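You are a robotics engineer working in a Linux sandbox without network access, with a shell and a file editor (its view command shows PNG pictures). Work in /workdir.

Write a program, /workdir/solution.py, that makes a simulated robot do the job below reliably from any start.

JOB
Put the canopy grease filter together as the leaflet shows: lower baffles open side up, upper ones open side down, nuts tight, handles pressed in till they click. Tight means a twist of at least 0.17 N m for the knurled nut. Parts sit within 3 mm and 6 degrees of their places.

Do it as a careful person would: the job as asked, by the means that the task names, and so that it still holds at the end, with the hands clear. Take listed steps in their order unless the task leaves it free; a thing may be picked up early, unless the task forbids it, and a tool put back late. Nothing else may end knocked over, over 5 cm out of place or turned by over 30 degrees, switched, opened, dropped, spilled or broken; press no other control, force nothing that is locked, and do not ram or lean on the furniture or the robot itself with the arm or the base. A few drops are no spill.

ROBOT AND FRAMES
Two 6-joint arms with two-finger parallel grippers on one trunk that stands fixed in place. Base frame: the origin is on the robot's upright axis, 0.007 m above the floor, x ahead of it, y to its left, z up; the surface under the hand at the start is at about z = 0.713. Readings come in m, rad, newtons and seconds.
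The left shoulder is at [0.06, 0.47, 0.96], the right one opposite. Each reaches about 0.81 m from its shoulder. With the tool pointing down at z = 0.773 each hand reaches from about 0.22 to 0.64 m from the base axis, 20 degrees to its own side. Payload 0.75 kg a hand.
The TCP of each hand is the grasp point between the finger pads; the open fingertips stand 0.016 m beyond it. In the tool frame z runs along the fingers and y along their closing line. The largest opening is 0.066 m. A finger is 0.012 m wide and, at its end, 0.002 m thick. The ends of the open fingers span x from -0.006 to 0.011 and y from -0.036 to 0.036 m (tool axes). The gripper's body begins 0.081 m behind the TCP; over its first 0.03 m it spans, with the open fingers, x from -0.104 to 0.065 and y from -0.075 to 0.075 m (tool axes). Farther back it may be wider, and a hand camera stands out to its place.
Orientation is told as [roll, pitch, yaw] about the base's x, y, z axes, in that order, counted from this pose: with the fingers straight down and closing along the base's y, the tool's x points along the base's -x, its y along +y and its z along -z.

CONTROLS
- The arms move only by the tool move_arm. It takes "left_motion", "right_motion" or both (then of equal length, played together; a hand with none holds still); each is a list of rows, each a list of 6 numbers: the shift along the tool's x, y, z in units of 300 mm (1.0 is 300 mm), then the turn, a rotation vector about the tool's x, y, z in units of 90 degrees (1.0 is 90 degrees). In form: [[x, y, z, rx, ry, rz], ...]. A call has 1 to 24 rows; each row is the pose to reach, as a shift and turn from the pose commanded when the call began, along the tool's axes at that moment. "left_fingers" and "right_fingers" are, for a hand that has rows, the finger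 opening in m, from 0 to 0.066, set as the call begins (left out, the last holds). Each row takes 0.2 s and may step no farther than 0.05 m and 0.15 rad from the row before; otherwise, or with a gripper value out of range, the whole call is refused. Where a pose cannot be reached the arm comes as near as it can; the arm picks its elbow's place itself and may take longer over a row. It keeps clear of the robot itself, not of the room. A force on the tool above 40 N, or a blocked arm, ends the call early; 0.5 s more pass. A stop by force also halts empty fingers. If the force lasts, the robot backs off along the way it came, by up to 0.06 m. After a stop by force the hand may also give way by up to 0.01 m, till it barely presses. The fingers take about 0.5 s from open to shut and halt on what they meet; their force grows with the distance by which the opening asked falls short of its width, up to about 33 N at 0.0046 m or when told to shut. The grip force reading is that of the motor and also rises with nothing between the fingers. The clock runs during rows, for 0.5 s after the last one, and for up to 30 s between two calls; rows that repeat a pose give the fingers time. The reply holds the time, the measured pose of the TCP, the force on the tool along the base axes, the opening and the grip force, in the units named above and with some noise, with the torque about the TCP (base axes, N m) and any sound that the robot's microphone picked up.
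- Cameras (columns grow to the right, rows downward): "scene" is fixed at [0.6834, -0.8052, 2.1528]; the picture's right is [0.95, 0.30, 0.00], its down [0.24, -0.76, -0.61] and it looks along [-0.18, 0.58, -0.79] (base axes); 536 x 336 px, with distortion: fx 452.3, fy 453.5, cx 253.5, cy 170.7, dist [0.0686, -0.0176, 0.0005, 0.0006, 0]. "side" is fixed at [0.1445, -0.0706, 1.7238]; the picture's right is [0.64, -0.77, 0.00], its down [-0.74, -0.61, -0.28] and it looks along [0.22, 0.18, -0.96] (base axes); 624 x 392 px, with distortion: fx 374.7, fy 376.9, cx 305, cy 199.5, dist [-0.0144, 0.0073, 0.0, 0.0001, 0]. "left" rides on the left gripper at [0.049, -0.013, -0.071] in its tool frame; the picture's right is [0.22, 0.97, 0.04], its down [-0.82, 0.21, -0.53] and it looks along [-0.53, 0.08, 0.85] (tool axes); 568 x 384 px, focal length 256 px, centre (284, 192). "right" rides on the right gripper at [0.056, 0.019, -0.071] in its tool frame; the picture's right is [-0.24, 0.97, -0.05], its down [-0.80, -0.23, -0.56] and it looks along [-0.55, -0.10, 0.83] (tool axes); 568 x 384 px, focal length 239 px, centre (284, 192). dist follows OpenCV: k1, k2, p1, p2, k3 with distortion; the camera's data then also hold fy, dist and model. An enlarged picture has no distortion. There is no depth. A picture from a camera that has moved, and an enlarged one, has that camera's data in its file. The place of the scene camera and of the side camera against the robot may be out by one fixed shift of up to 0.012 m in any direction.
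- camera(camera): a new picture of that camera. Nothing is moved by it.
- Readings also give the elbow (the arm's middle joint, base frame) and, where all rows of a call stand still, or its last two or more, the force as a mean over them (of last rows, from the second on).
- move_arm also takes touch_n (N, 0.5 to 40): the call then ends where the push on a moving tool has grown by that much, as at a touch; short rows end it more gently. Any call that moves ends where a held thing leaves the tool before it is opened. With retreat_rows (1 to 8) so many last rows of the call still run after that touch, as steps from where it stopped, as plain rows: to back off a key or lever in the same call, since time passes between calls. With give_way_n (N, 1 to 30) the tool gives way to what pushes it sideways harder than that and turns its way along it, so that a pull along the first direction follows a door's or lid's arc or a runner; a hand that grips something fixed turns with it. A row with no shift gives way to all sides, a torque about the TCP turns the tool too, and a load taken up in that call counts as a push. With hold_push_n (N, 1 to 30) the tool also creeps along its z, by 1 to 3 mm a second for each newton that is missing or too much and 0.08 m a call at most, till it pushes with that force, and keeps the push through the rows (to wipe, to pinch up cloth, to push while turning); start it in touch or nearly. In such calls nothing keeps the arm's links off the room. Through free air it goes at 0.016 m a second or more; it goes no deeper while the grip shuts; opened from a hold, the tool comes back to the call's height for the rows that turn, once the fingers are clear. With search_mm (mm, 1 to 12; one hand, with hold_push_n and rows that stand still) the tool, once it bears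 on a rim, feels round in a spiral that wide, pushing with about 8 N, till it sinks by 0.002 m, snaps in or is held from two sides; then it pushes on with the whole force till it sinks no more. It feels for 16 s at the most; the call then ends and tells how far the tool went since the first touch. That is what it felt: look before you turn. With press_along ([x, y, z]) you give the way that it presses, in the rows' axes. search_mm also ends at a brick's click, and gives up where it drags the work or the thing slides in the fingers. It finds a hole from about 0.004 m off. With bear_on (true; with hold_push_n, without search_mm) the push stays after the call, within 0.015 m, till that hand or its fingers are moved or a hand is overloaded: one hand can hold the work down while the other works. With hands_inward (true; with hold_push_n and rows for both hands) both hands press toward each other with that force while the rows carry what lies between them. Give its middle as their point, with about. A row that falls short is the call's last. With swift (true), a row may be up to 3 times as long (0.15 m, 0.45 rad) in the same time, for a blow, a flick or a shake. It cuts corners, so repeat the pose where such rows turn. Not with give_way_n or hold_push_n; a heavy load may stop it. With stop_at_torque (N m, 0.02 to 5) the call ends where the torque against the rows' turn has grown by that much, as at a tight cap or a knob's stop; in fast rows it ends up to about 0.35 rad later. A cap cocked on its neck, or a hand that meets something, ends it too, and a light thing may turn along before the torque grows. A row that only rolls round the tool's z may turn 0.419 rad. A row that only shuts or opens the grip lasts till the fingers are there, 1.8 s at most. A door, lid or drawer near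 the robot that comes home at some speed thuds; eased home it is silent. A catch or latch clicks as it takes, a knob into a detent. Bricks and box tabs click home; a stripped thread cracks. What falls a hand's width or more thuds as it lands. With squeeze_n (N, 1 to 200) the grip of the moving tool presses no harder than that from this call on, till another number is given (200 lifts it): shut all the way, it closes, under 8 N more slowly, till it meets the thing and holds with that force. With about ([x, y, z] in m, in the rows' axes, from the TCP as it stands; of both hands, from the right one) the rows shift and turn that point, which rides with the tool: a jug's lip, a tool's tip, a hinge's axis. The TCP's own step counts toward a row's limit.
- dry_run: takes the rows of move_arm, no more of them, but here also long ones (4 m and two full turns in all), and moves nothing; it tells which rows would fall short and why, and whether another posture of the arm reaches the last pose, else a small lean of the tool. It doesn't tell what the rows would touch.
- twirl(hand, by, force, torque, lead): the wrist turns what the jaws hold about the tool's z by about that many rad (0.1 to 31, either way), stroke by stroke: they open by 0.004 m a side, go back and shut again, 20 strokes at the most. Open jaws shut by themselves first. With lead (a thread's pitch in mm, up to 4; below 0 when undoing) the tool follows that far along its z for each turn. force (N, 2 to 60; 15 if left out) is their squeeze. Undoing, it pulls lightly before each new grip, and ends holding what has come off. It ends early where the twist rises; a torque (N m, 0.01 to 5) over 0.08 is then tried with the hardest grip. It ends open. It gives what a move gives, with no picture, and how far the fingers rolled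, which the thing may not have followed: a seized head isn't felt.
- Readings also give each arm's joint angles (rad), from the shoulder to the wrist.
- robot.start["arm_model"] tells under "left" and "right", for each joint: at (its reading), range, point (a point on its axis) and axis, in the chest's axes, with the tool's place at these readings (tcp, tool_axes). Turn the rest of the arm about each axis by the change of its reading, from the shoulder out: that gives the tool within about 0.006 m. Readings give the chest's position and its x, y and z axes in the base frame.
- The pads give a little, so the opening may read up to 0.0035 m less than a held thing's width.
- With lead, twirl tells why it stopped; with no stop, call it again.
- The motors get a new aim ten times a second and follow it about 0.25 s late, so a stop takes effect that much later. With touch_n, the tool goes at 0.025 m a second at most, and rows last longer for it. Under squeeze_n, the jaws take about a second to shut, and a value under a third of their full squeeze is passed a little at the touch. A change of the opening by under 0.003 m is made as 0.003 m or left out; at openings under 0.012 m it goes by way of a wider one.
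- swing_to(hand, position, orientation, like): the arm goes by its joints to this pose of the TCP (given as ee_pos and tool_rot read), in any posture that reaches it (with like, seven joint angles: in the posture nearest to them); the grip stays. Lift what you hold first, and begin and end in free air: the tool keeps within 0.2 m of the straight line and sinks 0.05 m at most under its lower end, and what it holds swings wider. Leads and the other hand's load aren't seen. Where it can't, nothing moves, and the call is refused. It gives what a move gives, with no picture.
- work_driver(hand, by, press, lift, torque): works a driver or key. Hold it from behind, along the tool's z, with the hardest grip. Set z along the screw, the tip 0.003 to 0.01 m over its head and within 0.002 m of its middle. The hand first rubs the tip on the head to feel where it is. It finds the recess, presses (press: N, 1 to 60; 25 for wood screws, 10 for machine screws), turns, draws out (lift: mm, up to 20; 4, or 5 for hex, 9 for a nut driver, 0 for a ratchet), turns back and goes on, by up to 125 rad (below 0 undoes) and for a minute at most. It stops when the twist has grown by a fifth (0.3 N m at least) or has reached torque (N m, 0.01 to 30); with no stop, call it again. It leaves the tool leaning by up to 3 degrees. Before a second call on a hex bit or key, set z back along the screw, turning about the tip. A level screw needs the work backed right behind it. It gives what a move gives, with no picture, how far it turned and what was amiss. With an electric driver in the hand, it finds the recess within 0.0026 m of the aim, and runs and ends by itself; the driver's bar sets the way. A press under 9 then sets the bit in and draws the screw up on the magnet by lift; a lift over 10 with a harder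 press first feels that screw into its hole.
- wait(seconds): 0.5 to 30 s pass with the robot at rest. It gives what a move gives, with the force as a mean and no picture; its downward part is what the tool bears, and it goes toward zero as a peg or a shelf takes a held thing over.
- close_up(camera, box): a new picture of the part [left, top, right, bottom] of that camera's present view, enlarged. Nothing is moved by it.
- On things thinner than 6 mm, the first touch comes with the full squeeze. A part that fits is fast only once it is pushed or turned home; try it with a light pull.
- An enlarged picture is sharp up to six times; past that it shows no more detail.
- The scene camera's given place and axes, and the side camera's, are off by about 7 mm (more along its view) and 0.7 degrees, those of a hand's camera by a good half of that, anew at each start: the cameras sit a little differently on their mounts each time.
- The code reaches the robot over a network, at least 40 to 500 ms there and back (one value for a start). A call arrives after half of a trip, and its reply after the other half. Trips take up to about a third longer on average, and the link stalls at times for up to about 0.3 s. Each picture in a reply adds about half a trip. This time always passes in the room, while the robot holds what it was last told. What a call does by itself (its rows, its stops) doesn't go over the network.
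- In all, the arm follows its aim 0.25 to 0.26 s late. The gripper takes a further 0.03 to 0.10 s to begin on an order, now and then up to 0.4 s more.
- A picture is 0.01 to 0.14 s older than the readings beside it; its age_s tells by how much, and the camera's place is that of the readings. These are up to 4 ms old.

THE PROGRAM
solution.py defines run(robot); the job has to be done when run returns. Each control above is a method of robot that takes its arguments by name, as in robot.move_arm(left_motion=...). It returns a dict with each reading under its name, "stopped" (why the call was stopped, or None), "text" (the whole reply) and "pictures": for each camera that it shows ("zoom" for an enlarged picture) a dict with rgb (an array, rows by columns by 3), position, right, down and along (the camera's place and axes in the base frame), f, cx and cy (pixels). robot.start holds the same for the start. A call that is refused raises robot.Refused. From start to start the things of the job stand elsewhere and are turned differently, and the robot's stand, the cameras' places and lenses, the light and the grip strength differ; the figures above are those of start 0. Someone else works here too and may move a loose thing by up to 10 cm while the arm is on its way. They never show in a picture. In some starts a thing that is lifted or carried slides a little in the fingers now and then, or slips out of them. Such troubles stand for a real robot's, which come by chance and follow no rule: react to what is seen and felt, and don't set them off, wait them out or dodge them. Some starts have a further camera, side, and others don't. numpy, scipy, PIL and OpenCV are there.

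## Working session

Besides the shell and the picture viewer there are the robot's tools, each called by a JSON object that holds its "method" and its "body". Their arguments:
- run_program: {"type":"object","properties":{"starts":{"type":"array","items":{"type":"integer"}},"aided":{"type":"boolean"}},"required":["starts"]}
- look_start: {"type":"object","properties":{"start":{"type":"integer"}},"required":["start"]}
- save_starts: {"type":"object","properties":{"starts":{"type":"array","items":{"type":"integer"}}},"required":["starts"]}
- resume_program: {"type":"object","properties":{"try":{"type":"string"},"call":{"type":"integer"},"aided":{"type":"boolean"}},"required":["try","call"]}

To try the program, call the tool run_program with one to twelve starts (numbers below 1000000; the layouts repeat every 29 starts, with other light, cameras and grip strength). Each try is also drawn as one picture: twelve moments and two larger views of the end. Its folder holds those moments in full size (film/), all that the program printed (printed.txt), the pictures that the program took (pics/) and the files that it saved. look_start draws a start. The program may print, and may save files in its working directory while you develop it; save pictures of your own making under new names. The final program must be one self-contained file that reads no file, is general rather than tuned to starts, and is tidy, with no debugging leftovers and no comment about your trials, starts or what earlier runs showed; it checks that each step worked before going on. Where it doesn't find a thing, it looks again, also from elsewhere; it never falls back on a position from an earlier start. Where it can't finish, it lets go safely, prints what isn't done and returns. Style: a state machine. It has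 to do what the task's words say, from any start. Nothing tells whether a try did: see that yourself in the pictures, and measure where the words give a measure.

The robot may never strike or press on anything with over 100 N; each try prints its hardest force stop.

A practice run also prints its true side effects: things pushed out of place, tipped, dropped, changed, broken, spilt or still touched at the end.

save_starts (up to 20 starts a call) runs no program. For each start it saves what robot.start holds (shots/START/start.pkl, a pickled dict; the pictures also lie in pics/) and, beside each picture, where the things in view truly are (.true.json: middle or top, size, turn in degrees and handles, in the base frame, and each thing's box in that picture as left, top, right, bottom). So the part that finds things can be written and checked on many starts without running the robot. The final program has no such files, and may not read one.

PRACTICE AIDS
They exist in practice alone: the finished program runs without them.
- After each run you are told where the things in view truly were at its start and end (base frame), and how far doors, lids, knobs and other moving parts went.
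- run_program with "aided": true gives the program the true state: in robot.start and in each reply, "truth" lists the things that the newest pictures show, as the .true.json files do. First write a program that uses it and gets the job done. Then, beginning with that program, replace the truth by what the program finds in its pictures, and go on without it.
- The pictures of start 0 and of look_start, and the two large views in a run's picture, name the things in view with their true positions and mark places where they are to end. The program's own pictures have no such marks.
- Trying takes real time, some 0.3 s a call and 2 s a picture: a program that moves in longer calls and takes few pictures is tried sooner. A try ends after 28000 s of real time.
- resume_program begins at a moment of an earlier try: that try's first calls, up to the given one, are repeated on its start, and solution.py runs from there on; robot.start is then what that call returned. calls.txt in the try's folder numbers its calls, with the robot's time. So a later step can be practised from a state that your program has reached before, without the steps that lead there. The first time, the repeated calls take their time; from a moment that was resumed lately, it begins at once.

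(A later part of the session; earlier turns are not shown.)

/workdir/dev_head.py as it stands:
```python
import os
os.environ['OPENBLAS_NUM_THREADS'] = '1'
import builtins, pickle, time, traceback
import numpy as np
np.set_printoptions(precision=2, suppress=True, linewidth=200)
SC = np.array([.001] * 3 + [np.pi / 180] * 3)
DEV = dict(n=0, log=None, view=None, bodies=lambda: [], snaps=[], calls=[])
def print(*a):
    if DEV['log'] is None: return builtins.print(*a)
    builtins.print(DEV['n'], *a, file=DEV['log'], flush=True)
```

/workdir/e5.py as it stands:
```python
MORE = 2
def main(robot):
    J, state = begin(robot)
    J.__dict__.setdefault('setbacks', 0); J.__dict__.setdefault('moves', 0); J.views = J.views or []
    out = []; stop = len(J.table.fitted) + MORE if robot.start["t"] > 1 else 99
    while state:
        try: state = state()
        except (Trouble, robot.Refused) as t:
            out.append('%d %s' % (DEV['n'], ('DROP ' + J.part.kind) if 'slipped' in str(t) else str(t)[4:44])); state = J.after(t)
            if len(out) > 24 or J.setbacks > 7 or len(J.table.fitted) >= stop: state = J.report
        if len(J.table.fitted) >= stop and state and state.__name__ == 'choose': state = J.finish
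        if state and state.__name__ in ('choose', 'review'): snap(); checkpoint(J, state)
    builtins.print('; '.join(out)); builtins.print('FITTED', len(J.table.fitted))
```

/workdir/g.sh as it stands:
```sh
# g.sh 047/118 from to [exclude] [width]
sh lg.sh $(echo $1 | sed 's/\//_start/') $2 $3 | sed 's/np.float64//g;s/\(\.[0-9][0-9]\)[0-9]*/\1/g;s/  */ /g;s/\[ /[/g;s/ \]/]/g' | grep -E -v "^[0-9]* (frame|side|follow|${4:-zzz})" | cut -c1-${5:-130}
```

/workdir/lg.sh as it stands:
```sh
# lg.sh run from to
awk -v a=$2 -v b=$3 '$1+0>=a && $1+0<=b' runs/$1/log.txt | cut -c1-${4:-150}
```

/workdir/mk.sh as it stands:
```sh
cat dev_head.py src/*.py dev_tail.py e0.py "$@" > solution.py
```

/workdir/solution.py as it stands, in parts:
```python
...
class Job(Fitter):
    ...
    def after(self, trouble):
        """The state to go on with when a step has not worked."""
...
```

```bash
cd /workdir && head -40 src/10_geom.py && cat src/55_table.py
```

```text
import collections
import copy
import functools
import itertools
import re

import cv2
import numpy as np
from scipy.linalg import block_diag
from scipy.spatial.transform import Rotation

cv2.setNumThreads(1)

MM = 0.001
DEG = np.pi / 180
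UP = np.array([0.0, 0.0, 1.0])
RANDOM = np.random.default_rng(0)


# ---------------------------------------------------------------------------
# Rigid motions. A pose is a 4 x 4 matrix; a step is a shift and a rotation
# vector, both along the base axes, about the pose's own origin.
# ---------------------------------------------------------------------------

def turn(vector):
    vector = np.asarray(vector, float)
    return cv2.Rodrigues(vector)[0] if vector.ndim == 1 else Rotation.from_rotvec(vector).as_matrix()


def turn_vector(matrix):
    return Rotation.from_matrix(matrix).as_rotvec()


def rot_x(angle):
    return turn(np.multiply.outer(angle, [1, 0, 0]))


def rot_y(angle):
    return turn(np.multiply.outer(angle, [0, 1, 0]))



WORK_LOW, WORK_HIGH, ROUGH_LEVEL = np.array([0.15, -0.47]), np.array([0.8, 0.72]), 0.72
SHOULDER = np.array([0.06, 0.47, 0.96])
KIT = {"comb": 2, "block": 1, "handle": 2, "strip": 2, "baffle": 9, "nut": 4}
LEAST_LIKENESS = {"comb": 0.5, "block": 0.5, "handle": 0.57, "strip": 0.58, "baffle": 0.6, "nut": 0.64}
STANCES = {"baffle": [np.eye(4), UPSIDE_DOWN],
           "handle": [pose([0, 0, 10 * MM]), pose([0, 0, 5.7 * MM], rot_x(np.pi / 2)),
                      pose([0, 0, 11.5 * MM], rot_x(np.pi / 2))]}


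def fallen_stances(kind):
    """The ways in which a part may lie on other things."""
    length = 2 * SHAPES[kind].high[0] / MM
    rolls = (0, 30, -30, 60, -60, 90, -90, 150, -150, 180)[:6 if kind in ("strip", "block") else None]
    return [resting(kind, rot_y(np.arctan2(rise, length)) @ rot_x(roll * DEG), low * MM) for roll in rolls
            for low in range(0, 50, 7) for rise in (0, 7, 14, 22, 30, 40, 52, 66) if low + rise / 2 < 50]


class Table:
    """What lies where: the frame, the loose parts, and the fitted parts with their seats in the frame."""

    def __init__(self, frame):
        self.frame, self.level, self.parts, self.fitted = frame, frame.pose[2, 3], [], {}
        self.wall = pose([0, 0.59, 0])
        self.leaflet = pose([0.58, 0.2, 0], rot_z(-np.pi / 2))
        self.area = None

    @property
    def assembly(self):
        return [self.frame, *self.fitted]

    @property
    def bodies(self):
        return self.assembly + self.parts

    def of_kind(self, kind):
        return [part for part in self.parts if part.kind == kind]

    def missing(self, kind):
        return KIT[kind] - sum(body.kind == kind for body in self.bodies)

    def set_frame(self, place):
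        self.frame.pose = pose([*place[:2, 3], self.level], rot_z(heading(place)))
        for part, seat in self.fitted.items():
            part.pose = self.frame.pose @ seat

    def beside_frame(self, points):
        """How far points lie beside the frame, seen from above; below zero over it."""
        return (np.abs(apply(inv(self.frame.pose), points)) - self.frame.shape.high)[..., :2].max(-1)

    def way_round(self, start, end):
        """The corners by which to go round the frame instead of over it."""
        corners = apply(self.frame.pose, np.array([(-1, -1, 0), (1, -1, 0), (1, 1, 0), (-1, 1, 0)]) * (self.frame.shape.high + 0.025))
        ways = [list(way) for count in range(4) for way in itertools.permutations(corners, count)]

        def cost(way):
            points = np.linspace([start, *way], [*way, end], 30)
            risk = 1 + 8 * (self.beside_frame(points) < 0.012).mean(0)
            return (risk * norm((points[-1] - points[0])[:, :2])).sum()

        return min(ways, key=cost)

    def overlaps(self, body, others, least=6 * MM):
        return any(min(other.distance(body.core).min(), 1 if other is self.frame else body.distance(other.core).min())
                   < (MM if "handle" in (body.kind, other.kind) else least) for other in others)

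    def lies_flat(self, part):
        return abs(part.bottom - self.level) < 3 * MM and np.abs(part.pose[2, :3]).max() > 0.9995

    def near(self, body):
        """The bodies that may hide some of this one."""
        return [other for other in self.bodies if other is not body and other.distance(body.core).min() < 45 * MM]

    def try_out(self, views, body, doubt, tries=0):
        """Fits a body that may lie about there; tells how like it the best views look."""
        best, others = best_views(views, body), self.near(body)
        if len(best) < min(len(views), 2):
            return 0
        shown, unknown = [tinted(view, body.kind) for view in best], Unknown(body, doubt, body.middle)
        if tries:
            unknown.move(hunt(shown, [body], unknown, others, tries)[0])
        fit(shown, [body], [unknown], others, (3, 2, 1.2) if doubt[0, 0] > MM ** 2 else (2, 1.2), 6.0)
        if body.kind == "handle":
            fit(best, [body], [unknown], others, (2, 1.2), 6.0)
        return likeness(best, body, others)

    def lying(self, kind, evidence, views):
        """Parts of a kind that may lie as they were laid out, and how like them the views look."""
        bodies = [Body(kind, place) for stance in STANCES.get(kind, [np.eye(4)])
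                  for _, place in evidence.matches(Body(kind, raised(stance, self.level)), 3 * self.missing(kind) + 8)]
        play = (3, [10, 5, 5]) if kind == "handle" else ([3, 3, 0.6], [0.2, 0.2, 2])
        return [(self.try_out(views, body, spread(*play, body.pose[:3, :3])), body, 6 * MM) for body in bodies
                if not self.overlaps(body, self.bodies) and (self.area is None or self.room(body.core).min() > -10 * MM)]

    def fallen(self, kind, evidence, views):
        """The same for parts that may lie anyhow."""
        matches = [match for stance in fallen_stances(kind) for match in evidence.matches(Body(kind, raised(stance, self.level)), 3 if kind == "handle" else 2)]
        bodies, known = [], [body for body in self.bodies if body.kind == kind == "handle"]
        for merit, place in sorted(matches, key=lambda match: -match[0]):
            body = Body(kind, place)
            if (merit > 0.2 and len(bodies) < 24 and self.room(body.middle) > -10 * MM
                    and all(other.distance(body.middle[None])[0] > 8 * MM for other in known)
                    and sum(norm(body.middle - other.middle) < 10 * MM for other in bodies) < (3 if kind == "handle" else 8)):
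                bodies.append(body)
        bodies = [spun(views, body, self.level) for body in bodies] if kind == "handle" else bodies
        found = [(self.try_out(views, body, spread(3, [10, 5, 5], body.pose[:3, :3])) - 0.03, body, MM) for body in bodies]
        return [item for item in found if item[1].bottom > self.level - 6 * MM and not self.overlaps(item[1], self.assembly, MM)]

    def yellow_spots(self, views, low, high):
        """The places, on the table or on things, where a nut may lie by its colour."""
        points = np.concatenate([grid(low, high, self.level + height * MM, 3 * MM) for height in range(9, 60, 8)])
        support = np.minimum(points[:, 2] - self.level, self.distance(points - 8 * MM * UP, room=False))
        points = points[(self.room(points) > 7 * MM) & (support < 10 * MM)]
        merits = yellowness(views, points, [body for body in self.bodies if body.kind == "nut"])
        for _ in range(2 * self.missing("nut") + 3):
            if merits.max(initial=0) > 0.02:
                spot = points[merits.argmax()]
                DEV['merit'] = merits.max()  #dev
                near = norm((points - spot) * [1, 1, 0.6]) < 17 * MM
                yield np.average(points, 0, merits ** 2 * near * (points[:, 2] == spot[2]))
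                merits[near] = 0

    def nuts(self, views, low, high):
        """Nuts in all the ways in which they may lie at yellow spots, and how like them the views look."""
        found = []
        for spot in self.yellow_spots(views, low, high):
            lying = spot[2] < self.level + 20 * MM
            leaning = self.distance(spot[None], room=False)[0] < 14 * MM
            for tilt in range(0, 181, 30):
                for rotation in rot_z(np.arange(0, 360, 30 if tilt % 180 else 360) * DEG) @ rot_x(tilt * DEG):
                    body = Body("nut", pose([*spot[:2], self.level]) @ resting("nut", rotation))
                    aloft = Body("nut", shifted(body.pose, spot - body.middle))
                    body.merit = aloft.merit = DEV['merit']  #dev
                    if lying and tilt % 90 == 0:
                        found.append((self.try_out(views, body, spread([3, 3, 1], [0.3, 0.3, 12]), 300), body, MM))
                    if leaning:
                        found.append((self.try_out(views, aloft, spread(3, 10)) - 0.1, aloft, MM))
        return found

    def find(self, views, low, high, anyhow=False, guesses=(), caution=0.0):
        """Adds the parts still missing that the views show between these corners, or as guessed."""
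        @functools.cache
        def evidence(tint):
            shown = [tinted(view, tint) for view in views]
            return Evidence([unexplained(view, self.bodies) for view in shown] if anyhow and not tint else shown, low, high, self.level)

        for kind in filter(self.missing, KIT):
            found = [(self.try_out(views, body, spread([0.7, 0.4, 1], [0.5, 0.7, 0.15], body.pose[:3, :3])), body, MM) for body in map(copy.copy, guesses) if body.kind == kind]
            if found: print('guesses', np.sort([f[0] for f in found])[::-1][:6])  #dev
            edges = evidence(kind if kind == "handle" else None)
            found += self.lying(kind, edges, views)
            if anyhow:
                found += self.nuts(views, low, high) if kind == "nut" else self.fallen(kind, edges, views)
            if kind == "nut":
                found = [(share + nut_bonus(views, nut), nut, least) for share, nut, least in found if share > 0.5]
            DEV['found'] = found  #dev
            out, missing = [], self.missing(kind)  #dev
            for share, body, least in sorted(found, key=lambda item: -item[0]):
                if not self.overlaps(body, self.parts, least): out.append('%.2f' % share + ('/%.2f' % body.merit if hasattr(body, 'merit') else ''))  #dev
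                if share > LEAST_LIKENESS[kind] + caution and self.missing(kind) and not self.overlaps(body, self.parts, least):
                    self.parts.append(body)
                    if anyhow: print('found', kind, (body.middle - self.level * UP) / MM, round(heading(body.pose) / DEG), body.pose[2, :3])  #dev
            print(kind, *out[:missing], '|', *out[missing:missing + 1])  #dev

    def confirm(self, part, views):
        """Refines where a part lies; tells whether it is there at all."""
        before, others = part.pose, self.near(part)
        doubt = spread([2.5, 2.5, 0.6], [0.3, 0.3, 1.5]) if self.lies_flat(part) else spread([2, 2, 1], [1, 0.5, 2], part.pose[:3, :3])
        locate([tinted(view, part.kind) for view in views], [part], Unknown(part, doubt, part.middle), others, 500)
        if part.kind == "handle":
            fit(views, [part], [Unknown(part, doubt / 4, part.middle)], others, (2, 1, 0.7))
        share = likeness(views, part, others)
        if len(views) == 1 or share < .6: print('confirm', part.kind, round(share, 2), step_between(before, part.pose) / SC)  #dev
        if share < 0.45:
            part.pose = before
        return share >= 0.45

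    def follow_frame(self, views):
        """Finds the frame anew, if the views show it."""
        best = best_views(views, self.frame, 4)
        if not best or coverage(best, self.frame.skin).mean() < 0.7:
            return
        results, places = [], [self.frame.pose]
        for place in places:
            self.set_frame(place)
            share, _ = locate(best, self.assembly, Unknown(self.assembly, spread([6, 6, 0.5], [0.1, 0.1, 3])), self.parts)
            results.append((share, self.frame.pose))
            if share < 0.45 and len(places) == 1:
                matches = Evidence(views, WORK_LOW, WORK_HIGH, self.level).matches(Body("frame", pose(self.level * UP)), 4)
                places += [place for _, place in matches]
        share, place = max(results, key=lambda result: result[0])
        print('follow', round(share, 2), step_between(places[0], place) / SC)  #dev
        self.set_frame(place if share > 0.4 else places[0])

    def update(self, views, low, high, guesses, caution=0.0):
        """Drops the parts that the views no longer show at their places, and seeks all that are missing."""
        self.follow_frame(views)
        for part in list(self.parts):
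            if coverage(views, part.core).min() > 0.6 and not self.confirm(part, best_views(views, part)):
                self.parts.remove(part)
        self.find(views, low, high, True, guesses, caution)

    def check_face(self, views, baffle):
        """Corrects which way up a baffle lies, by all views of it so far; tells how sure that is."""
        if abs(baffle.pose[2, 2]) < 0.9:
            return 9
        for view in best_views(views, baffle, 10):
            baffle.reliefs[view.pose.tobytes()] = relief(view, baffle, self.near(baffle))
        votes = sum(np.clip((value - 0.1) / 0.06, -1.5, 1) for value in baffle.reliefs.values() if value is not None)
        if votes and (votes > 0) != baffle.upright:
            print('flip', baffle.middle, np.array([v for v in baffle.reliefs.values() if v]))  #dev
            baffle.pose = baffle.pose @ UPSIDE_DOWN
            doubt = spread([6, 1, 0.5], [0.2, 0.2, 0.5], baffle.pose[:3, :3])
            locate(best_views(views, baffle), [baffle], Unknown(baffle, doubt), self.near(baffle))
        return abs(votes)

    def shows_collar(self, view, nut):
        """Whether a close view shows a collar on top of this nut."""
        turned = Body("nut", flipped(nut) if nut.upright else nut.pose)
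        locate([view], [turned], Unknown(turned, spread([1.5, 1.5, 1], 0.3), turned.middle), tries=500)
        outline = Outline(view, turned, gap=2.0)
        support = outline.support()[np.abs(norm(outline.local[:, :2]) - COLLAR * MM) < MM]
        return support.sum() > 0.5 * len(support)

    def find_bounds(self, views):
        """Finds the foot of the wall on the left and that of the leaflet behind the parts."""
        corners = np.concatenate([body.corners for body in self.bodies])
        line = Body("line", pose(self.level * UP), Shape([box((-205, 205), (0, 0.3), (0, 0.3))], spacing=4 * MM))

        def foot(low, high, way, play):
            for _, place in Evidence(views, low, high, self.level).matches(line, 40):
                turned = wrap(heading(place) - way, np.pi)
                place = pose(place[:3, 3], rot_z(way + turned))
                x, y, _ = apply(inv(place), corners).T
                if abs(turned) < play and -0.12 < y[np.abs(x) < 0.17].max(initial=-1) < 6 * MM:
                    yield place

        x, y, _ = self.frame.pose[:3, 3]
        self.wall = next(foot((0.15, corners[:, 1].max() - 0.05), (0.9, 0.9), 0, 0.35), pose([0, corners[:, 1].max(), 0]))
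        across = heading(self.wall) - np.pi / 2
        self.leaflet = next((place for place in foot((x + 0.12, -0.15), (0.9, 0.6), across, 0.07) if abs(place[1, 3] - y) < 0.13),
                            pose([corners[np.abs(corners[:, 1] - y) < 0.17, 0].max(), y, 0], rot_z(across)))
        corners = np.r_[corners, apply(self.leaflet, [(-0.35, -0.005, 0), (0.35, -0.005, 0)])]
        self.area = cv2.convexHull(np.float32(corners[:, :2]))[:, 0]
        print("bounds", [(v[:2, 3], round(heading(v) / DEG)) for v in (self.wall, self.leaflet)])  #dev

    def inside(self, point):
        """How far a point lies within the part of the table on which the kit was laid out."""
        return cv2.pointPolygonTest(self.area, tuple(point[:2].tolist()), True)

    def room(self, points):
        """How far points stay from the wall, the leaning leaflet, and the robot's own base plate and shoulders."""
        wall = -apply(inv(self.wall), points)[..., 1]
        local = apply(inv(self.leaflet), points)
        leaflet = np.maximum(np.abs(local[..., 0]) - 0.22, 0.6 * (points[..., 2] - self.level) - 0.8 * local[..., 1])
        plate = np.maximum(points[..., 0] - 0.175, points[..., 2] - 0.86)
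        shoulder = np.hypot(points[..., 0] - SHOULDER[0], np.abs(points[..., 1]) - SHOULDER[1]) - 0.075
        return np.minimum(np.minimum(wall, leaflet), np.minimum(plate, shoulder))

    def distance(self, points, ignore=(), room=True):
        """How far points stay from the room and all things in it, up to 25 mm."""
        result = np.minimum(self.room(points) + (not room), 25 * MM)
        x, y, z = np.moveaxis(points, -1, 0)
        for body in self.bodies:
            if body not in ignore:
                low, high = body.corners.min(0) - 25 * MM, body.corners.max(0) + 25 * MM
                near = (z < high[2]) & (y > low[1]) & (y < high[1]) & (x > low[0]) & (x < high[0])
                if near.any():
                    result[near] = np.minimum(result[near], body.distance(points[near]))
        return result

    def clearance(self, places, opening, ignore=()):
        """How much room a hand has at each of these poses; it needs more, the farther from its fingertips."""
        if len(places) > 1000:
            return np.concatenate([self.clearance(half, opening, ignore) for half in np.array_split(places, 2)])
        points = carried(places, HULL + opening * HULL_OPENING)
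        above_table = np.where(HULL_OPENING[:, 1] == 0, points[..., 2] - self.level, 1)
        return (np.minimum(self.distance(points, ignore), above_table) - 0.04 * (TIP[2] - HULL[:, 2])).min(-1)

    def free_spots(self, part, up, count=40000):
        """Poses at which the part, with this direction of it upright, would lie clear of all else; and by how much.
        Where room is scarce it may stick out a little from where the kit was laid out."""
        cell, low = 2 * MM, self.area.min(0) - 0.2
        lying, found = Body(part.kind, resting(part.kind, righting(up))), []
        for overhang in (0, 0, 0, 10 * MM, 20 * MM, 20 * MM, 30 * MM, 30 * MM):
            free = np.zeros(((np.ptp(self.area, axis=0) + 0.4) / cell).astype(int)[::-1], np.uint8)
            cv2.fillConvexPoly(free, np.int32((self.area - low) / cell), 1)
            cv2.polylines(free, [np.int32((self.area - low) / cell)], True, 1, 1 + int(2 * overhang / cell))
            for body in self.bodies:
                if body is not part and body not in part.riders:
                    cv2.fillConvexPoly(free, cv2.convexHull(np.int32((body.corners[:, :2] - low) / cell)), 0)
            spots = np.c_[RANDOM.uniform(self.area.min(0), self.area.max(0), (count, 2)), np.full(count, self.level)]
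            places = pose(spots, rot_z(RANDOM.uniform(-np.pi, np.pi, count)))
            distances = cv2.distanceTransform(free, cv2.DIST_L2, 3) * cell
            for points in (lying.corners, np.r_[lying.skin, lying.core]):
                points = carried(places, points)
                column, row = np.moveaxis((points[..., :2] - low) / cell, -1, 0).astype(int)
                room = np.minimum(distances[row, column], self.room(points)).min(1)
                places, room = places[room > 5 * MM], room[room > 5 * MM]
            found.append((places @ lying.pose, room))
            if sum(len(room) for _, room in found) > 200:
                break
        return map(np.concatenate, zip(*found))
```

```bash
cd /workdir && cat > src/95_run.py <<'E'


def run(robot):
    job = Job(robot)
    state = job.prepare
    while state:
        try:
            state = state()
        except (Trouble, robot.Refused) as trouble:
            state = job.after(trouble)
E
cat > head.txt <<'E'
"""Puts the canopy grease filter together.

The leaflet's order is: five lower baffles open side up, two combs, four upper baffles open side
down, two clamp strips, four knurled nuts, two handles. Parts are found by fitting their shapes to
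the edges in the hand cameras' pictures. The job is a state machine (class Job): each part is
chosen, fetched, brought to its seat, and then inspected or fastened before it is ticked off. After
any setback the hands are freed and the table is looked over again.
"""

E
cat > mkf.sh <<'E'
cat head.txt src/*.py | grep -v '#dev$' > solution.py
python -m py_compile solution.py; grep -n 'DEV\|#dev' solution.py; python -m pyflakes solution.py 2>/dev/null; wc solution.py
E
sh mkf.sh; sh mk.sh e5.py; cp -r src old/src_051
```

```text
  2671  16801 139644 solution.py
```

{"method": "run_program", "body": {"starts": [145,146,148,149,150,151,153,156,158,159]}}

```text
start 145: the program ran to its end; ended at 1959 s after 1012 calls; force stops 0; side effects: none; picture: runs/051_start145/film.png
truly, at the start (base frame, m): 
truly, at the end (base frame, m): filter frame middle [0.375, 0.19, 0.739], turned -82.0 degrees; baffle middle [0.389, 0.094, 0.724], turned -82.0 degrees; baffle middle [0.382, 0.142, 0.724], turned -82.0 degrees; baffle middle [0.375, 0.189, 0.724], turned -82.0 degrees; baffle middle [0.362, 0.284, 0.724], turned -82.0 degrees; baffle middle [0.368, 0.237, 0.724], turned -82.0 degrees; baffle middle [0.377, 0.167, 0.743], turned 98.0 degrees; baffle middle [0.365, 0.262, 0.743], turned -82.0 degrees; baffle middle [0.386, 0.12, 0.743], turned 98.0 degrees; baffle middle [0.37, 0.214, 0.743], turned 99.0 degrees; spacer comb middle [0.458, 0.202, 0.74], turned 98.0 degrees; clamp bar middle [0.291, 0.178, 0.754], turned -82.0 degrees; spacer comb middle [0.29, 0.178, 0.74], turned -82.0 degrees; clamp bar middle [0.458, 0.201, 0.754], turned -82.0 degrees; filter handle middle [0.291, 0.178, 0.768], turned 98.0 degrees; filter handle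 middle [0.458, 0.201, 0.768], turned 99.0 degrees
66 nut lies on its other face; 68 nut lies on its other face; 70 nut lies on its other face; 72 nut lies on its other face; 182 baffle is not where it was; 266 DROP comb; 451 baffle does not lie in its seat
FITTED 19
calls 1012 real 2409 cpu 143

start 146: the program ran to its end; ended at 2223 s after 1309 calls; force stops 0; side effects: none; picture: runs/051_start146/film.png
truly, at the start (base frame, m): 
truly, at the end (base frame, m): filter frame middle [0.383, 0.193, 0.739], turned -99.0 degrees; baffle middle [0.384, 0.193, 0.724], turned -99.0 degrees; baffle middle [0.377, 0.146, 0.724], turned -99.0 degrees; baffle middle [0.399, 0.287, 0.724], turned 81.0 degrees; baffle middle [0.369, 0.098, 0.724], turned 81.0 degrees; baffle middle [0.392, 0.24, 0.724], turned -99.0 degrees; baffle middle [0.388, 0.215, 0.743], turned 81.0 degrees; baffle middle [0.38, 0.168, 0.743], turned 81.0 degrees; baffle middle [0.395, 0.264, 0.743], turned 81.0 degrees; baffle middle [0.373, 0.121, 0.743], turned -99.0 degrees; spacer comb middle [0.468, 0.179, 0.741], turned -99.0 degrees; clamp bar middle [0.468, 0.179, 0.754], turned -99.0 degrees; spacer comb middle [0.3, 0.205, 0.741], turned -99.0 degrees; clamp bar middle [0.3, 0.207, 0.754], turned -99.0 degrees; filter handle middle [0.3, 0.207, 0.769], turned 81.0 degrees; filter handle middle [0.468, 0.179, 0.769], turned -99.0 degrees
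solution.py:614: RuntimeWarning: overflow encountered in multiply
  view.distances = np.array([
159 DROP baffle; 209 baffle is not where it was; 302 baffle is not where it was; 470 DROP comb; 801 DROP nut; 1165 handle does not lie in its seat
FITTED 19
calls 1309 real 2847 cpu 199

start 148: the program ran to its end; ended at 1632 s after 921 calls; force stops 0; side effects: none; picture: runs/051_start148/film.png
truly, at the start (base frame, m): 
truly, at the end (base frame, m): filter frame middle [0.363, 0.187, 0.74], turned -90.0 degrees; baffle middle [0.364, 0.139, 0.725], turned -90.0 degrees; baffle middle [0.364, 0.091, 0.725], turned -90.0 degrees; baffle middle [0.363, 0.235, 0.725], turned 90.0 degrees; baffle middle [0.364, 0.187, 0.725], turned -90.0 degrees; baffle middle [0.364, 0.284, 0.725], turned -90.0 degrees; baffle middle [0.363, 0.258, 0.744], turned 90.0 degrees; baffle middle [0.363, 0.211, 0.744], turned 90.0 degrees; baffle middle [0.364, 0.114, 0.744], turned 90.0 degrees; baffle middle [0.364, 0.163, 0.744], turned 90.0 degrees; spacer comb middle [0.279, 0.187, 0.741], turned -90.0 degrees; clamp bar middle [0.279, 0.187, 0.755], turned -90.0 degrees; spacer comb middle [0.449, 0.187, 0.741], turned 90.0 degrees; clamp bar middle [0.448, 0.187, 0.755], turned -90.0 degrees; filter handle middle [0.279, 0.187, 0.769], turned 90.0 degrees; filter handle middle [0.448, 0.187, 0.769], turned 90.0 degrees

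FITTED 19
calls 921 real 2012 cpu 73

start 149: the program ran to its end; ended at 1969 s after 1146 calls; force stops 0; side effects: none; picture: runs/051_start149/film.png
truly, at the start (base frame, m): 
truly, at the end (base frame, m): filter frame middle [0.371, 0.177, 0.754], turned -99.0 degrees; baffle middle [0.363, 0.129, 0.739], turned -99.0 degrees; baffle middle [0.379, 0.224, 0.739], turned 81.0 degrees; baffle middle [0.356, 0.082, 0.739], turned -99.0 degrees; baffle middle [0.387, 0.272, 0.739], turned -99.0 degrees; baffle middle [0.371, 0.177, 0.739], turned -99.0 degrees; baffle middle [0.375, 0.201, 0.758], turned 81.0 degrees; baffle middle [0.359, 0.106, 0.758], turned 81.0 degrees; baffle middle [0.382, 0.248, 0.758], turned 81.0 degrees; baffle middle [0.368, 0.154, 0.758], turned 81.0 degrees; spacer comb middle [0.455, 0.164, 0.755], turned 81.0 degrees; clamp bar middle [0.455, 0.164, 0.769], turned -99.0 degrees; spacer comb middle [0.287, 0.19, 0.755], turned -99.0 degrees; clamp bar middle [0.287, 0.191, 0.769], turned -99.0 degrees; filter handle middle [0.455, 0.164, 0.783], turned 81.0 degrees; filter handle middle [0.287, 0.191, 0.783], turned 81.0 degrees
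85 DROP baffle; 311 DROP comb
FITTED 19
calls 1146 real 2505 cpu 293

start 150: the program ran to its end; ended at 2007 s after 1041 calls; force stops 0; side effects: none; picture: runs/051_start150/film.png
truly, at the start (base frame, m): 
truly, at the end (base frame, m): filter frame middle [0.423, 0.232, 0.755], turned -88.0 degrees; baffle middle [0.425, 0.184, 0.74], turned -88.0 degrees; baffle middle [0.421, 0.28, 0.74], turned -88.0 degrees; baffle middle [0.421, 0.329, 0.74], turned -88.0 degrees; baffle middle [0.423, 0.232, 0.74], turned 92.0 degrees; baffle middle [0.427, 0.137, 0.74], turned -88.0 degrees; baffle middle [0.42, 0.304, 0.759], turned 92.0 degrees; baffle middle [0.423, 0.255, 0.759], turned 92.0 degrees; baffle middle [0.426, 0.159, 0.759], turned 92.0 degrees; baffle middle [0.423, 0.208, 0.759], turned 92.0 degrees; spacer comb middle [0.508, 0.235, 0.757], turned -88.0 degrees; clamp bar middle [0.508, 0.234, 0.77], turned -88.0 degrees; spacer comb middle [0.339, 0.229, 0.757], turned -88.0 degrees; clamp bar middle [0.339, 0.229, 0.77], turned -88.0 degrees; filter handle middle [0.508, 0.234, 0.785], turned 92.0 degrees; filter handle middle [0.339, 0.229, 0.785], turned 92.0 degrees
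369 fingers don't get round the comb
FITTED 19
calls 1041 real 2346 cpu 88

start 151: the program ran to its end; ended at 1885 s after 1074 calls; force stops 0; side effects: none; picture: runs/051_start151/film.png
truly, at the start (base frame, m): 
truly, at the end (base frame, m): filter frame middle [0.407, 0.093, 0.739], turned -105.0 degrees; baffle middle [0.395, 0.047, 0.724], turned -105.0 degrees; baffle middle [0.408, 0.093, 0.724], turned -105.0 degrees; baffle middle [0.382, 0.001, 0.724], turned 75.0 degrees; baffle middle [0.432, 0.185, 0.724], turned -105.0 degrees; baffle middle [0.42, 0.139, 0.724], turned -105.0 degrees; baffle middle [0.413, 0.117, 0.743], turned 75.0 degrees; baffle middle [0.426, 0.163, 0.743], turned 75.0 degrees; baffle middle [0.389, 0.024, 0.743], turned 75.0 degrees; baffle middle [0.401, 0.07, 0.743], turned 75.0 degrees; spacer comb middle [0.489, 0.071, 0.741], turned -105.0 degrees; clamp bar middle [0.325, 0.115, 0.754], turned -105.0 degrees; spacer comb middle [0.325, 0.116, 0.741], turned -105.0 degrees; clamp bar middle [0.489, 0.072, 0.754], turned 75.0 degrees; filter handle middle [0.489, 0.072, 0.769], turned 75.0 degrees; filter handle middle [0.325, 0.115, 0.769], turned 75.0 degrees

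FITTED 19
calls 1074 real 2308 cpu 80

start 153: the program ran to its end; ended at 1760 s after 1026 calls; force stops 0; side effects: none; picture: runs/051_start153/film.png
truly, at the start (base frame, m): 
truly, at the end (base frame, m): filter frame middle [0.399, 0.21, 0.75], turned -91.0 degrees; baffle middle [0.398, 0.162, 0.735], turned -91.0 degrees; baffle middle [0.398, 0.211, 0.735], turned -91.0 degrees; baffle middle [0.401, 0.306, 0.735], turned -91.0 degrees; baffle middle [0.4, 0.258, 0.735], turned -92.0 degrees; baffle middle [0.397, 0.114, 0.735], turned -91.0 degrees; baffle middle [0.399, 0.234, 0.754], turned 89.0 degrees; baffle middle [0.398, 0.138, 0.754], turned 89.0 degrees; baffle middle [0.401, 0.282, 0.754], turned 89.0 degrees; baffle middle [0.399, 0.186, 0.754], turned 89.0 degrees; spacer comb middle [0.483, 0.208, 0.752], turned -91.0 degrees; clamp bar middle [0.484, 0.209, 0.765], turned -91.0 degrees; spacer comb middle [0.314, 0.212, 0.752], turned -92.0 degrees; clamp bar middle [0.314, 0.212, 0.765], turned -91.0 degrees; filter handle middle [0.484, 0.209, 0.78], turned -91.0 degrees; filter handle middle [0.314, 0.212, 0.78], turned 88.0 degrees
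65 nut is not where it was; 105 DROP baffle; 302 DROP comb; 597 nut sits askew in the fingers
FITTED 19
calls 1026 real 2080 cpu 109

start 156: the program ran to its end; ended at 1867 s after 1079 calls; force stops 0; side effects: none; picture: runs/051_start156/film.png
truly, at the start (base frame, m): 
truly, at the end (base frame, m): filter frame middle [0.359, 0.178, 0.736], turned -93.0 degrees; baffle middle [0.357, 0.13, 0.721], turned -93.0 degrees; baffle middle [0.358, 0.178, 0.721], turned -92.0 degrees; baffle middle [0.36, 0.227, 0.721], turned -93.0 degrees; baffle middle [0.364, 0.274, 0.721], turned -93.0 degrees; baffle middle [0.354, 0.082, 0.721], turned 87.0 degrees; baffle middle [0.357, 0.154, 0.74], turned 88.0 degrees; baffle middle [0.359, 0.203, 0.74], turned 87.0 degrees; baffle middle [0.361, 0.251, 0.74], turned 88.0 degrees; baffle middle [0.356, 0.106, 0.74], turned 87.0 degrees; spacer comb middle [0.444, 0.175, 0.738], turned -93.0 degrees; clamp bar middle [0.444, 0.174, 0.751], turned -93.0 degrees; spacer comb middle [0.274, 0.182, 0.738], turned -93.0 degrees; clamp bar middle [0.274, 0.182, 0.751], turned -93.0 degrees; filter handle middle [0.274, 0.182, 0.766], turned 87.0 degrees; filter handle middle [0.444, 0.174, 0.766], turned 87.0 degrees
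137 DROP baffle; 199 baffle is not where it was
FITTED 19
calls 1079 real 2258 cpu 128

start 158: the program ran to its end; ended at 2535 s after 1695 calls; force stops 0; side effects: gf handle1 is still touched; picture: runs/051_start158/film.png
truly, at the start (base frame, m): 
truly, at the end (base frame, m): filter frame middle [0.352, 0.226, 0.75], turned -93.0 degrees; baffle middle [0.349, 0.13, 0.735], turned -93.0 degrees; baffle middle [0.353, 0.226, 0.735], turned -93.0 degrees; baffle middle [0.357, 0.323, 0.735], turned 87.0 degrees; baffle middle [0.354, 0.274, 0.735], turned -92.0 degrees; baffle middle [0.35, 0.178, 0.735], turned -93.0 degrees; baffle middle [0.354, 0.25, 0.754], turned 88.0 degrees; baffle middle [0.352, 0.202, 0.754], turned 88.0 degrees; baffle middle [0.349, 0.154, 0.754], turned 88.0 degrees; baffle middle [0.355, 0.298, 0.754], turned 88.0 degrees; spacer comb middle [0.437, 0.223, 0.751], turned -93.0 degrees; clamp bar middle [0.437, 0.222, 0.765], turned -93.0 degrees; spacer comb middle [0.267, 0.23, 0.751], turned -93.0 degrees; clamp bar middle [0.267, 0.231, 0.765], turned -93.0 degrees; filter handle middle [0.266, 0.231, 0.782], turned 87.0 degrees; filter handle middle [0.437, 0.222, 0.779], turned 88.0 degrees
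85 baffle is not where it was; 416 DROP strip; 786 DROP nut; 1050 handle does not click; 1125 handle does not click; 1191 handle does not click; 1284 handle does not click; 1362 handle does not click; 1448 handle does not click; 1547 handle does not click; 1695 handle does not click
FITTED 18
calls 1695 real 3813 cpu 244

start 159: the program ran to its end; ended at 1781 s after 1061 calls; force stops 0; side effects: none; picture: runs/051_start159/film.png
truly, at the start (base frame, m): 
truly, at the end (base frame, m): filter frame middle [0.387, 0.203, 0.743], turned -90.0 degrees; baffle middle [0.388, 0.156, 0.728], turned -90.0 degrees; baffle middle [0.387, 0.252, 0.728], turned 90.0 degrees; baffle middle [0.387, 0.3, 0.728], turned -90.0 degrees; baffle middle [0.388, 0.204, 0.728], turned -90.0 degrees; baffle middle [0.388, 0.108, 0.728], turned 90.0 degrees; baffle middle [0.388, 0.228, 0.747], turned 90.0 degrees; baffle middle [0.387, 0.276, 0.747], turned 90.0 degrees; baffle middle [0.387, 0.132, 0.747], turned 90.0 degrees; baffle middle [0.387, 0.18, 0.747], turned 90.0 degrees; spacer comb middle [0.302, 0.204, 0.744], turned -90.0 degrees; clamp bar middle [0.472, 0.204, 0.758], turned -90.0 degrees; spacer comb middle [0.472, 0.204, 0.744], turned -90.0 degrees; clamp bar middle [0.303, 0.203, 0.758], turned -90.0 degrees; filter handle middle [0.303, 0.203, 0.772], turned 90.0 degrees; filter handle middle [0.472, 0.204, 0.772], turned 91.0 degrees
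138 DROP baffle; 245 DROP baffle; 363 DROP comb; 980 handle can't be taken that way
FITTED 19
calls 1061 real 2168 cpu 118
```

```bash
cd /workdir && sh g.sh 051/158 955 1130 'frame\|load\|side' | cut -c1-210 | head -130
```

```text
957 pins [0.66 0.66 0.66] [0.4 -0.36 -1.13 -1.23 -1.68 -0.44] [0.67 0.6 -5.89 0.63 -0.25 -3.55]
958 False tip [84.98 3.94 60.63] F [-1.4, 0.6, 4.7] T [0.06, 0.28, 0.05] w 0.01 27.7 roll -2.19
959 False tip [85.46 3.73 60.34] F [1.9, -3.4, 9.4] T [0.15, 0.41, 0.01] w 0.01 27.8 roll -2.19
960 False tip [85.71 3.52 59.85] F [-1.0, -0.7, 14.7] T [0.12, 0.21, -0.02] w 0.01 28.3 roll -2.19
961 < move_arm snap
961 True tip [85.33 3.29 58.95] F [0.1, -1.2, 13.9] T [0.21, 0.37, -0.02] w 0.01 27.9 roll -2.18
964 == fetch handles 0.0 left [0.51 0.2] [0. 0. 18.] [0. 0. -1.]
967 confirm handle 0.72 [-0.5 1.34 -0.1 -0.07 -0.28 0.11]
974 take left handle room 15.8 (1, array([0.46, 1.51])) (2, array([1.24, 2.07])) w 10.9 1.0 [1.7 -0.79 3.77 -0.05 -0.4 0.19]
976 load [0.63 0.65] 0 [-0.01 -0.38 1.6 -0.72 -0.8 0.04]
980 pins [0.74 0.75] [0.16 0.04 -0.99 -0.69 -0.23 0.2] [-0.84 0.58 10.3 -0.84 0.23 10.38]
986 pins [0.74 0.74] [-0.08 0.04 0.61 0.38 0.17 0.01] [-0.87 -0.64 -3.01 -0.88 -0.64 -3.73]
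987 False tip [-85.6 -3.87 64.81] F [-4.1, 4.6, 2.3] T [0.2, 0.05, -0.03] w 0.01 28.2 roll 0.59
988 False tip [-84.7 -5.01 64.02] F [-2.0, 2.6, 7.4] T [0.17, 0.21, -0.02] w 0.01 27.4 roll 0.59
989 False tip [-84.52 -4.69 63.55] F [-1.7, 3.0, 18.5] T [0.18, 0.24, -0.01] w 0.01 28.0 roll 0.59
990 False tip [-84.52 -4.69 63.55] F [0.3, 1.8, 20.3] T [0.29, 0.35, 0.03] w 0.01 28.2 roll 0.59
991 False tip [-84.15 -4.58 63.16] F [-1.4, 3.1, 30.3] T [0.42, 0.38, 0.04] w 0.01 27.8 roll 0.58
992 False tip [-84.1 -4.64 63.07] F [-0.9, 5.8, 33.7] T [0.44, 0.46, 0.01] w 0.01 28.1 roll 0.58
995 load [0.65 0.63] 0 [0.03 -0.01 0.07 -0.01 -0.01 -0.03]
998 pins [0.75 0.75] [0.03 -0.02 -0.39 -0.59 -0.47 0.25] [1.01 0.8 14.02 1.01 1.02 14.71]
1004 pins [0.75 0.75] [0. 0.24 0.45 1.01 0.26 -0.26] [-1.04 -0.76 -4.12 -1.04 -0.81 -4.75]
1005 False tip [-86.04 -4. 63.74] F [1.0, 0.3, 2.6] T [0.19, 0.01, -0.01] w 0.01 28.4 roll 0.59
1006 False tip [-85.48 -4.59 63.36] F [-2.3, 1.6, 12.4] T [0.08, 0.13, -0.07] w 0.01 28.0 roll 0.6
1007 False tip [-85.28 -4.58 63.36] F [-0.9, 1.5, 19.9] T [0.3, 0.42, -0.04] w 0.01 28.1 roll 0.6
1008 False tip [-84.91 -4.69 63.17] F [-3.2, 4.9, 33.9] T [0.43, 0.41, 0.03] w 0.01 27.9 roll 0.6
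1011 load [0.65 0.62] 0 [-0.02 0.04 -0.13 0.02 0.01 -0.06]
1014 pins [0.8] [0.16 -0.01 -0.51 -0.37 -0.45 -0.05] [0.2 -1.22 11.63 0.19 -1. 12.22]
1020 pins [0.74 0.75] [0.04 0.14 0.98 0.82 -0.19 0.24] [-1.18 -1.04 -0.93 -1.18 -0.81 -1.18]
1026 pins [0.75 0.75] [-0.1 0.03 -0.12 0.03 0.1 0.1] [1.86 1.13 0.16 1.86 1.15 0.2]
1032 pins [0.76] [0.29 0.2 -0.32 0.36 -0.43 0.08] [-0.97 -0.7 -3.93 -0.97 -0.86 -3.75]
1033 False tip [-85.84 -3.77 65.36] F [-0.3, -1.8, 3.5] T [0.06, 0.13, 0.0] w 0.01 27.7 roll 0.63
1034 False tip [-85.84 -3.81 63.34] F [-0.8, -0.7, 6.8] T [0.37, 0.21, 0.05] w 0.01 27.6 roll 0.63
1035 False tip [-85.74 -3.8 63.24] F [-2.5, 2.9, 16.6] T [0.33, 0.31, 0.08] w 0.01 28.1 roll 0.63
1036 False tip [-84.53 -3.8 61.45] F [-1.5, 1.5, 16.9] T [0.18, 0.11, 0.02] w 0.01 28.2 roll 0.63
1037 False tip [-84.58 -3.73 61.36] F [0.2, 2.2, 25.5] T [0.44, 0.35, 0.08] w 0.01 28.0 roll 0.63
1038 False tip [-84.51 -3.8 61.28] F [-1.6, 4.4, 34.5] T [0.42, 0.34, 0.05] w 0.01 27.8 roll 0.63
1041 load [0.68 0.67] 0 [0.24 0.28 0.23 -0.05 0.03 -0.06]
1044 pins [0.79] [-0.1 -0.51 1.28 -0.7 0.23 -0.1] [-2.08 -1.03 13.57 -2.08 -1.13 13.04]
1050 pins [0.74 0.75] [0.03 0.03 0.3 0.29 0.1 -0.07] [-0.97 -0.54 -2.69 -0.97 -0.65 -3.38]
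1050 Setback: the handle does not click
1063 review 0.05 5
1063 guesses [0.81 0.81 0.81 0.81 0.8 0.8]
1063 found handle [273.52 224.51 53.96] 88 [-0. -0.01 1.]
1063 handle 0.81 | 0.07
1065 confirm handle 0.84 [-1.26 -0.42 -1.33 0.22 3.13 -0.1]
1069 take left handle room 15.8 (0, array([0.69, 1.31])) (1, array([0.49, 0.65])) w 10.9 0.6 [0.36 0.4 -0.55 -0.02 -0.09 -0.04]
1070 False tip [-85.38 4.19 59.27] F [-2.6, 3.7, 10.7] T [0.04, 0.02, 0.03] w 0.01 28.0 roll -2.4
1071 False tip [-85.38 4.19 59.27] F [-3.3, 2.1, 17.4] T [0.15, 0.2, -0.01] w 0.01 27.9 roll -2.4
1072 False tip [-85.34 3.87 59.08] F [-4.3, 5.4, 26.0] T [0.17, 0.26, 0.0] w 0.01 28.6 roll -2.41
1073 False tip [-84.99 3.75 58.88] F [-5.8, 7.1, 36.7] T [0.21, 0.25, -0.01] w 0.01 27.9 roll -2.4
1076 load [0.65 0.65] 0 [0.68 0.05 1.1 -0.67 -1.21 -0.27]
1079 pins [0.73 0.77] [-0.2 0.33 -0.76 0.2 1.25 0.35] [-0.03 -0.79 12.11 -0.04 -0.52 10.62]
1085 pins [0.75 0.75] [0.15 0.04 -0.59 -0.3 -0.61 -0.11] [1.52 0.85 -4.66 1.51 0.75 -3.61]
1086 False tip [-84.88 3.69 62.07] F [2.5, -0.6, 1.6] T [0.16, 0.12, 0.0] w 0.01 27.9 roll -2.47
1087 False tip [-85.24 4.41 60.36] F [0.6, 0.2, 5.9] T [0.08, 0.18, -0.03] w 0.01 28.4 roll -2.47
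1088 False tip [-84.93 4.41 60.16] F [-0.5, 1.8, 16.3] T [0.22, 0.31, 0.02] w 0.01 27.7 roll -2.47
1089 False tip [-84.7 4.32 60.16] F [-2.1, 5.3, 22.7] T [0.19, 0.31, 0.08] w 0.01 27.8 roll -2.47
1090 False tip [-84.34 4.07 60.17] F [-4.5, 6.9, 35.5] T [0.19, 0.32, -0.05] w 0.01 28.0 roll -2.47
1093 load [0.73 0.71] 0 [0.1 0.04 -0.12 -0. -0.02 0.01]
1096 pins [0.78] [-0.05 0.3 0.13 0.74 0.45 0.04] [-0.7 -0.79 14.11 -0.71 -0.25 13.12]
1102 pins [0.76] [0.06 -0.05 0.23 -0.01 -0.38 -0.03] [1.45 0.74 -4.69 1.44 0.86 -3.47]
1103 False tip [-85.28 3.94 61.14] F [0.3, 0.8, 5.3] T [0.03, 0.13, 0.0] w 0.01 27.9 roll -2.49
1104 False tip [-84.36 4.05 60.53] F [-2.1, 2.7, 12.9] T [0.19, 0.26, -0.02] w 0.01 27.5 roll -2.49
1105 False tip [-84.24 4.06 60.43] F [-2.4, 3.2, 20.3] T [0.18, 0.43, -0.03] w 0.01 28.5 roll -2.49
1106 False tip [-84.08 4.02 60.34] F [-3.5, 5.5, 32.2] T [0.2, 0.34, -0.03] w 0.01 28.5 roll -2.49
1107 False tip [-84.1 3.15 57.76] F [-0.7, 3.5, 29.1] T [0.12, 0.28, 0.0] w 0.01 27.9 roll -2.49
1108 False tip [-84.07 3.04 57.37] F [-3.7, 5.7, 29.5] T [0.16, 0.29, -0.04] w 0.01 28.6 roll -2.5
1109 False tip [-83.67 2.96 56.09] F [-3.1, 5.1, 28.7] T [0.16, 0.25, -0.03] w 0.01 27.9 roll -2.5
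1110 False tip [-83.82 2.61 54.7] F [-2.3, 4.7, 28.6] T [0.09, 0.23, -0.05] w 0.01 28.1 roll -2.5
1111 False tip [-83.91 2.21 52.84] F [-2.7, 3.9, 28.8] T [0.09, 0.19, -0.01] w 0.01 28.2 roll -2.5
1112 False tip [-84.32 2.01 50.13] F [-1.3, 1.0, 25.6] T [0.2, 0.16, 0.04] w 0.00 28.2 roll -2.5
1113 False tip [-84.19 1.97 49.84] F [-4.4, 0.7, 37.9] T [0.16, 0.18, 0.0] w 0.00 27.8 roll -2.5
1116 load [0.35 0.63] 0 [2.15 0.19 8.2 -0.22 -1.14 -0.08]
1119 pins [0.75 0.76] [-0.07 0.21 1.74 1.43 0.7 -0.01] [-2.8 -1.63 14.56 -2.81 -0.66 13.69]
1125 pins [0.75 0.75] [0.15 -0.09 0.09 -0.21 -0.86 -0.] [1.46 0.66 -4.24 1.45 0.47 -3.33]
1125 Setback: the handle does not click
```

```bash
cd /workdir && sh g.sh 051/158 400 540 'frame\|load\|side' | cut -c1-180 | head -70; ls runs/051_start158/pics | awk -F_ '$1>405 && $1<480' | tr '\n' ' '
```

```text
406 perch [0. -0.1 -0.21 -0.18 -0.27 -0.27 -0.24]
406 inspect baffle 0.75 0 [0.67 -0.54 0. 0.67 -0.54 0.01] 0.1
406 == fetch clamp strips 2.3 left [0.55 0.51] [0. 0. 1.] [0. 0. -1.]
409 confirm strip 0.91 [-0.59 -0.62 -0.2 0. 0.19 -0.14]
413 take left strip room 12.8 (1, array([1.1, 0.1])) (0, array([2.51, 0.09])) w 17.1 2.6 [2.21 -0.18 -0.58 0.17 -0.28 0.02]
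415 load [0.86 0.86] 0 [0.05 0.19 -0.07 0.61 -0.2 -0.13]
416 < move_arm stopped in row 3 (left hand): the held thing left the tool; the commanded p 
416 Setback: the strip has slipped out of the fingers
430 review 0.05 5
430 guesses [0.19 0. 0. 0. 0. 0.]
430 found strip [579.94 514.01 2.51] 94 [0. -0. 1.]
430 strip 0.80 | 0.47
430 == fetch clamp strips 2.3 left [0.49 0.51] [0. 0. 1.] [0. 0. -1.]
432 confirm strip 0.92 [-0.41 -0.51 0.1 0.11 -0.14 -0.22]
436 take left strip room 15.8 (1, array([0.74, 0.59])) (0, array([1.84, 0.22])) w 17.1 2.0 [-0.26 -0.91 -0.01 0.15 -0.02 -0.14]
438 load [0.87 0.88] 0 [0.62 0.65 0.12 3.27 -0.24 -0.04]
442 load [0.89 0.84] 0 [0.09 0.06 -0.2 0.13 0.01 -0.07]
446 lower [3.07 8.33 4.95 1.99 -6.59 2.69] [-0.75 1.79 12.92 0.23 1.79 12.52] 2.1
447 load [0.82 0.75] 0 [-0.07 0.05 0.14 0.03 0.05 -0.02]
447 in [-0.94 2. 13.15 0.14 2. 12.12]
448 sink [0.54 0.52 2.58 0.37 0.52 2.13] 2.0
459 perch [0. -0.06 -0.05 -0.26 -0.14 -0.32 -0.32]
459 inspect strip 0.78 0 [0.6 0.52 -0.04 -0.07 0.52 0.06] -0.8
459 == fetch clamp strips 2.3 left [0.58 0.51] [0. 0. 1.] [0. 0. -1.]
461 confirm strip 0.92 [0.08 -0.54 0.37 0.03 0.02 0.02]
467 take left strip room 13.7 (3, array([1.75, 0.19])) (0, array([1.48, 0.19])) w 17.1 3.9 [-0.26 -0.65 0.07 -0.11 0.23 -0.05]
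469 load [0.85 0.85] 0 [-0.05 0.45 -0.15 3.26 -0.23 -0.09]
473 load [0.86 0.82] 0 [0.22 0.17 -0.42 0.18 -0.21 -0.07]
477 lower [0.42 9.07 2.88 -3.54 -4.91 5.04] [-0.78 1.46 11.32 -2.14 1.45 12.67] 2.1
478 load [0.83 0.77] 0 [0.25 -0.05 -0.12 -0.06 -0.01 0.24]
478 in [0.08 1.73 11.03 -2.33 1.71 12.29]
479 sink [-0.33 1.2 0.74 -2.11 1.19 2.18] 4.5
488 perch [0. -0.14 -0.32 -0.1 -0.49 -0.31 -0.53]
488 inspect strip 0.86 0 [-0.56 0.56 -0.01 -0.19 0.56 -0.08] 0.2
488 == fetch nuts 7.49 left [0.56 0.13] [0. 0. 3.] [-0.15 0.09 -0.98]
491 confirm nut 0.9 [-0.61 0. 0.88 0.04 -0.06 -0.13]
495 take left nut room 12.4 (1, array([0.76, 1.77])) (0, array([0.82, 0.13])) w 22.7 2.1 [0.92 -0.06 -0.63 0.08 0.05 -0.06]
497 load [0.94] 0 [-0.13 0.25 -0.27 -0.01 -0.01 0.]
497 spot 600 0.69 [0.37 0.03]
499 load [0.94] 0 [-0.05 -0.02 -0.05 0. 0.01 0.]
502 == fetch nuts 7.24 left [0.53 0.08] [0. 0. 3.] [-0.33 -0.09 -0.94]
504 confirm nut 0.86 [1.03 0.13 0.95 0.05 -0.02 -0.06]
510 take left nut room 15.8 (1, array([0.3, 2.])) (2, array([0.43, 0.2])) w 22.7 0.0 [0.01 -0.45 0.21 -0.24 0.07 -0.33]
512 load [0.84 0.79] 0 [-0.25 -0.26 0.38 0.02 -0. -0.]
512 spot 600 0.94 [0.54 0.37]
514 load [0.71 0.66] 0 [0.08 0.08 0.06 0.02 -0.01 -0.]
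517 == fetch nuts 0.0 left [0.52 0.29] [-3.5 0. 3.] [0. 0. -1.]
519 confirm nut 0.84 [0.98 -0.58 1.06 -0.06 0.01 -0.04]
526 take left nut room 14.4 (2, array([0.66, 0.93])) (2, array([1.02, 0.01])) w 22.7 0.7 [-0.94 -0.8 0.01 -0.23 0.53 0.11]
528 load [0.79 0.82] 0 [-0.1 -0.08 2.02 0.15 -1.07 0.]
532 load [0.71 0.77] 0 [-0.78 0.17 -0.87 0.41 2.24 -0.]
536 on [0.58 4.88 3.37 2.46 -2.06 -2.94] [0.38 -0. 7.51] 8.1
537 rolled [0.88 1.04 6.8]
538 pulled [0.79 0.91 6.7] -13.2
539 load [0.9] 0 [-0.13 -0.1 -0.29 -0.03 -0. -0.]
539 seen [1. 0.21 5.15]
406_zoom.json 406_zoom.png 413_zoom.json 413_zoom.png 416_zoom.json 416_zoom.png 420_zoom.json 420_zoom.png 424_zoom.json 424_zoom.png 426_zoom.json 426_zoom.png 428_zoom.json 428_zoom.png 430_zoom.json 430_zoom.png 436_zoom.json 436_zoom.png 439_zoom.json 439_zoom.png 443_zoom.json 443_zoom.png 447_zoom.json 447_zoom.png 449_zoom.json 449_zoom.png 451_zoom.json 451_zoom.png 454_zoom.json 454_zoom.png 461_zoom.json 461_zoom.png 466_zoom.json 466_zoom.png 468_zoom.json 468_zoom.png 470_zoom.json 470_zoom.png 473_zoom.json 473_zoom.png 476_zoom.json 476_zoom.png 479_zoom.json 479_zoom.png 
```

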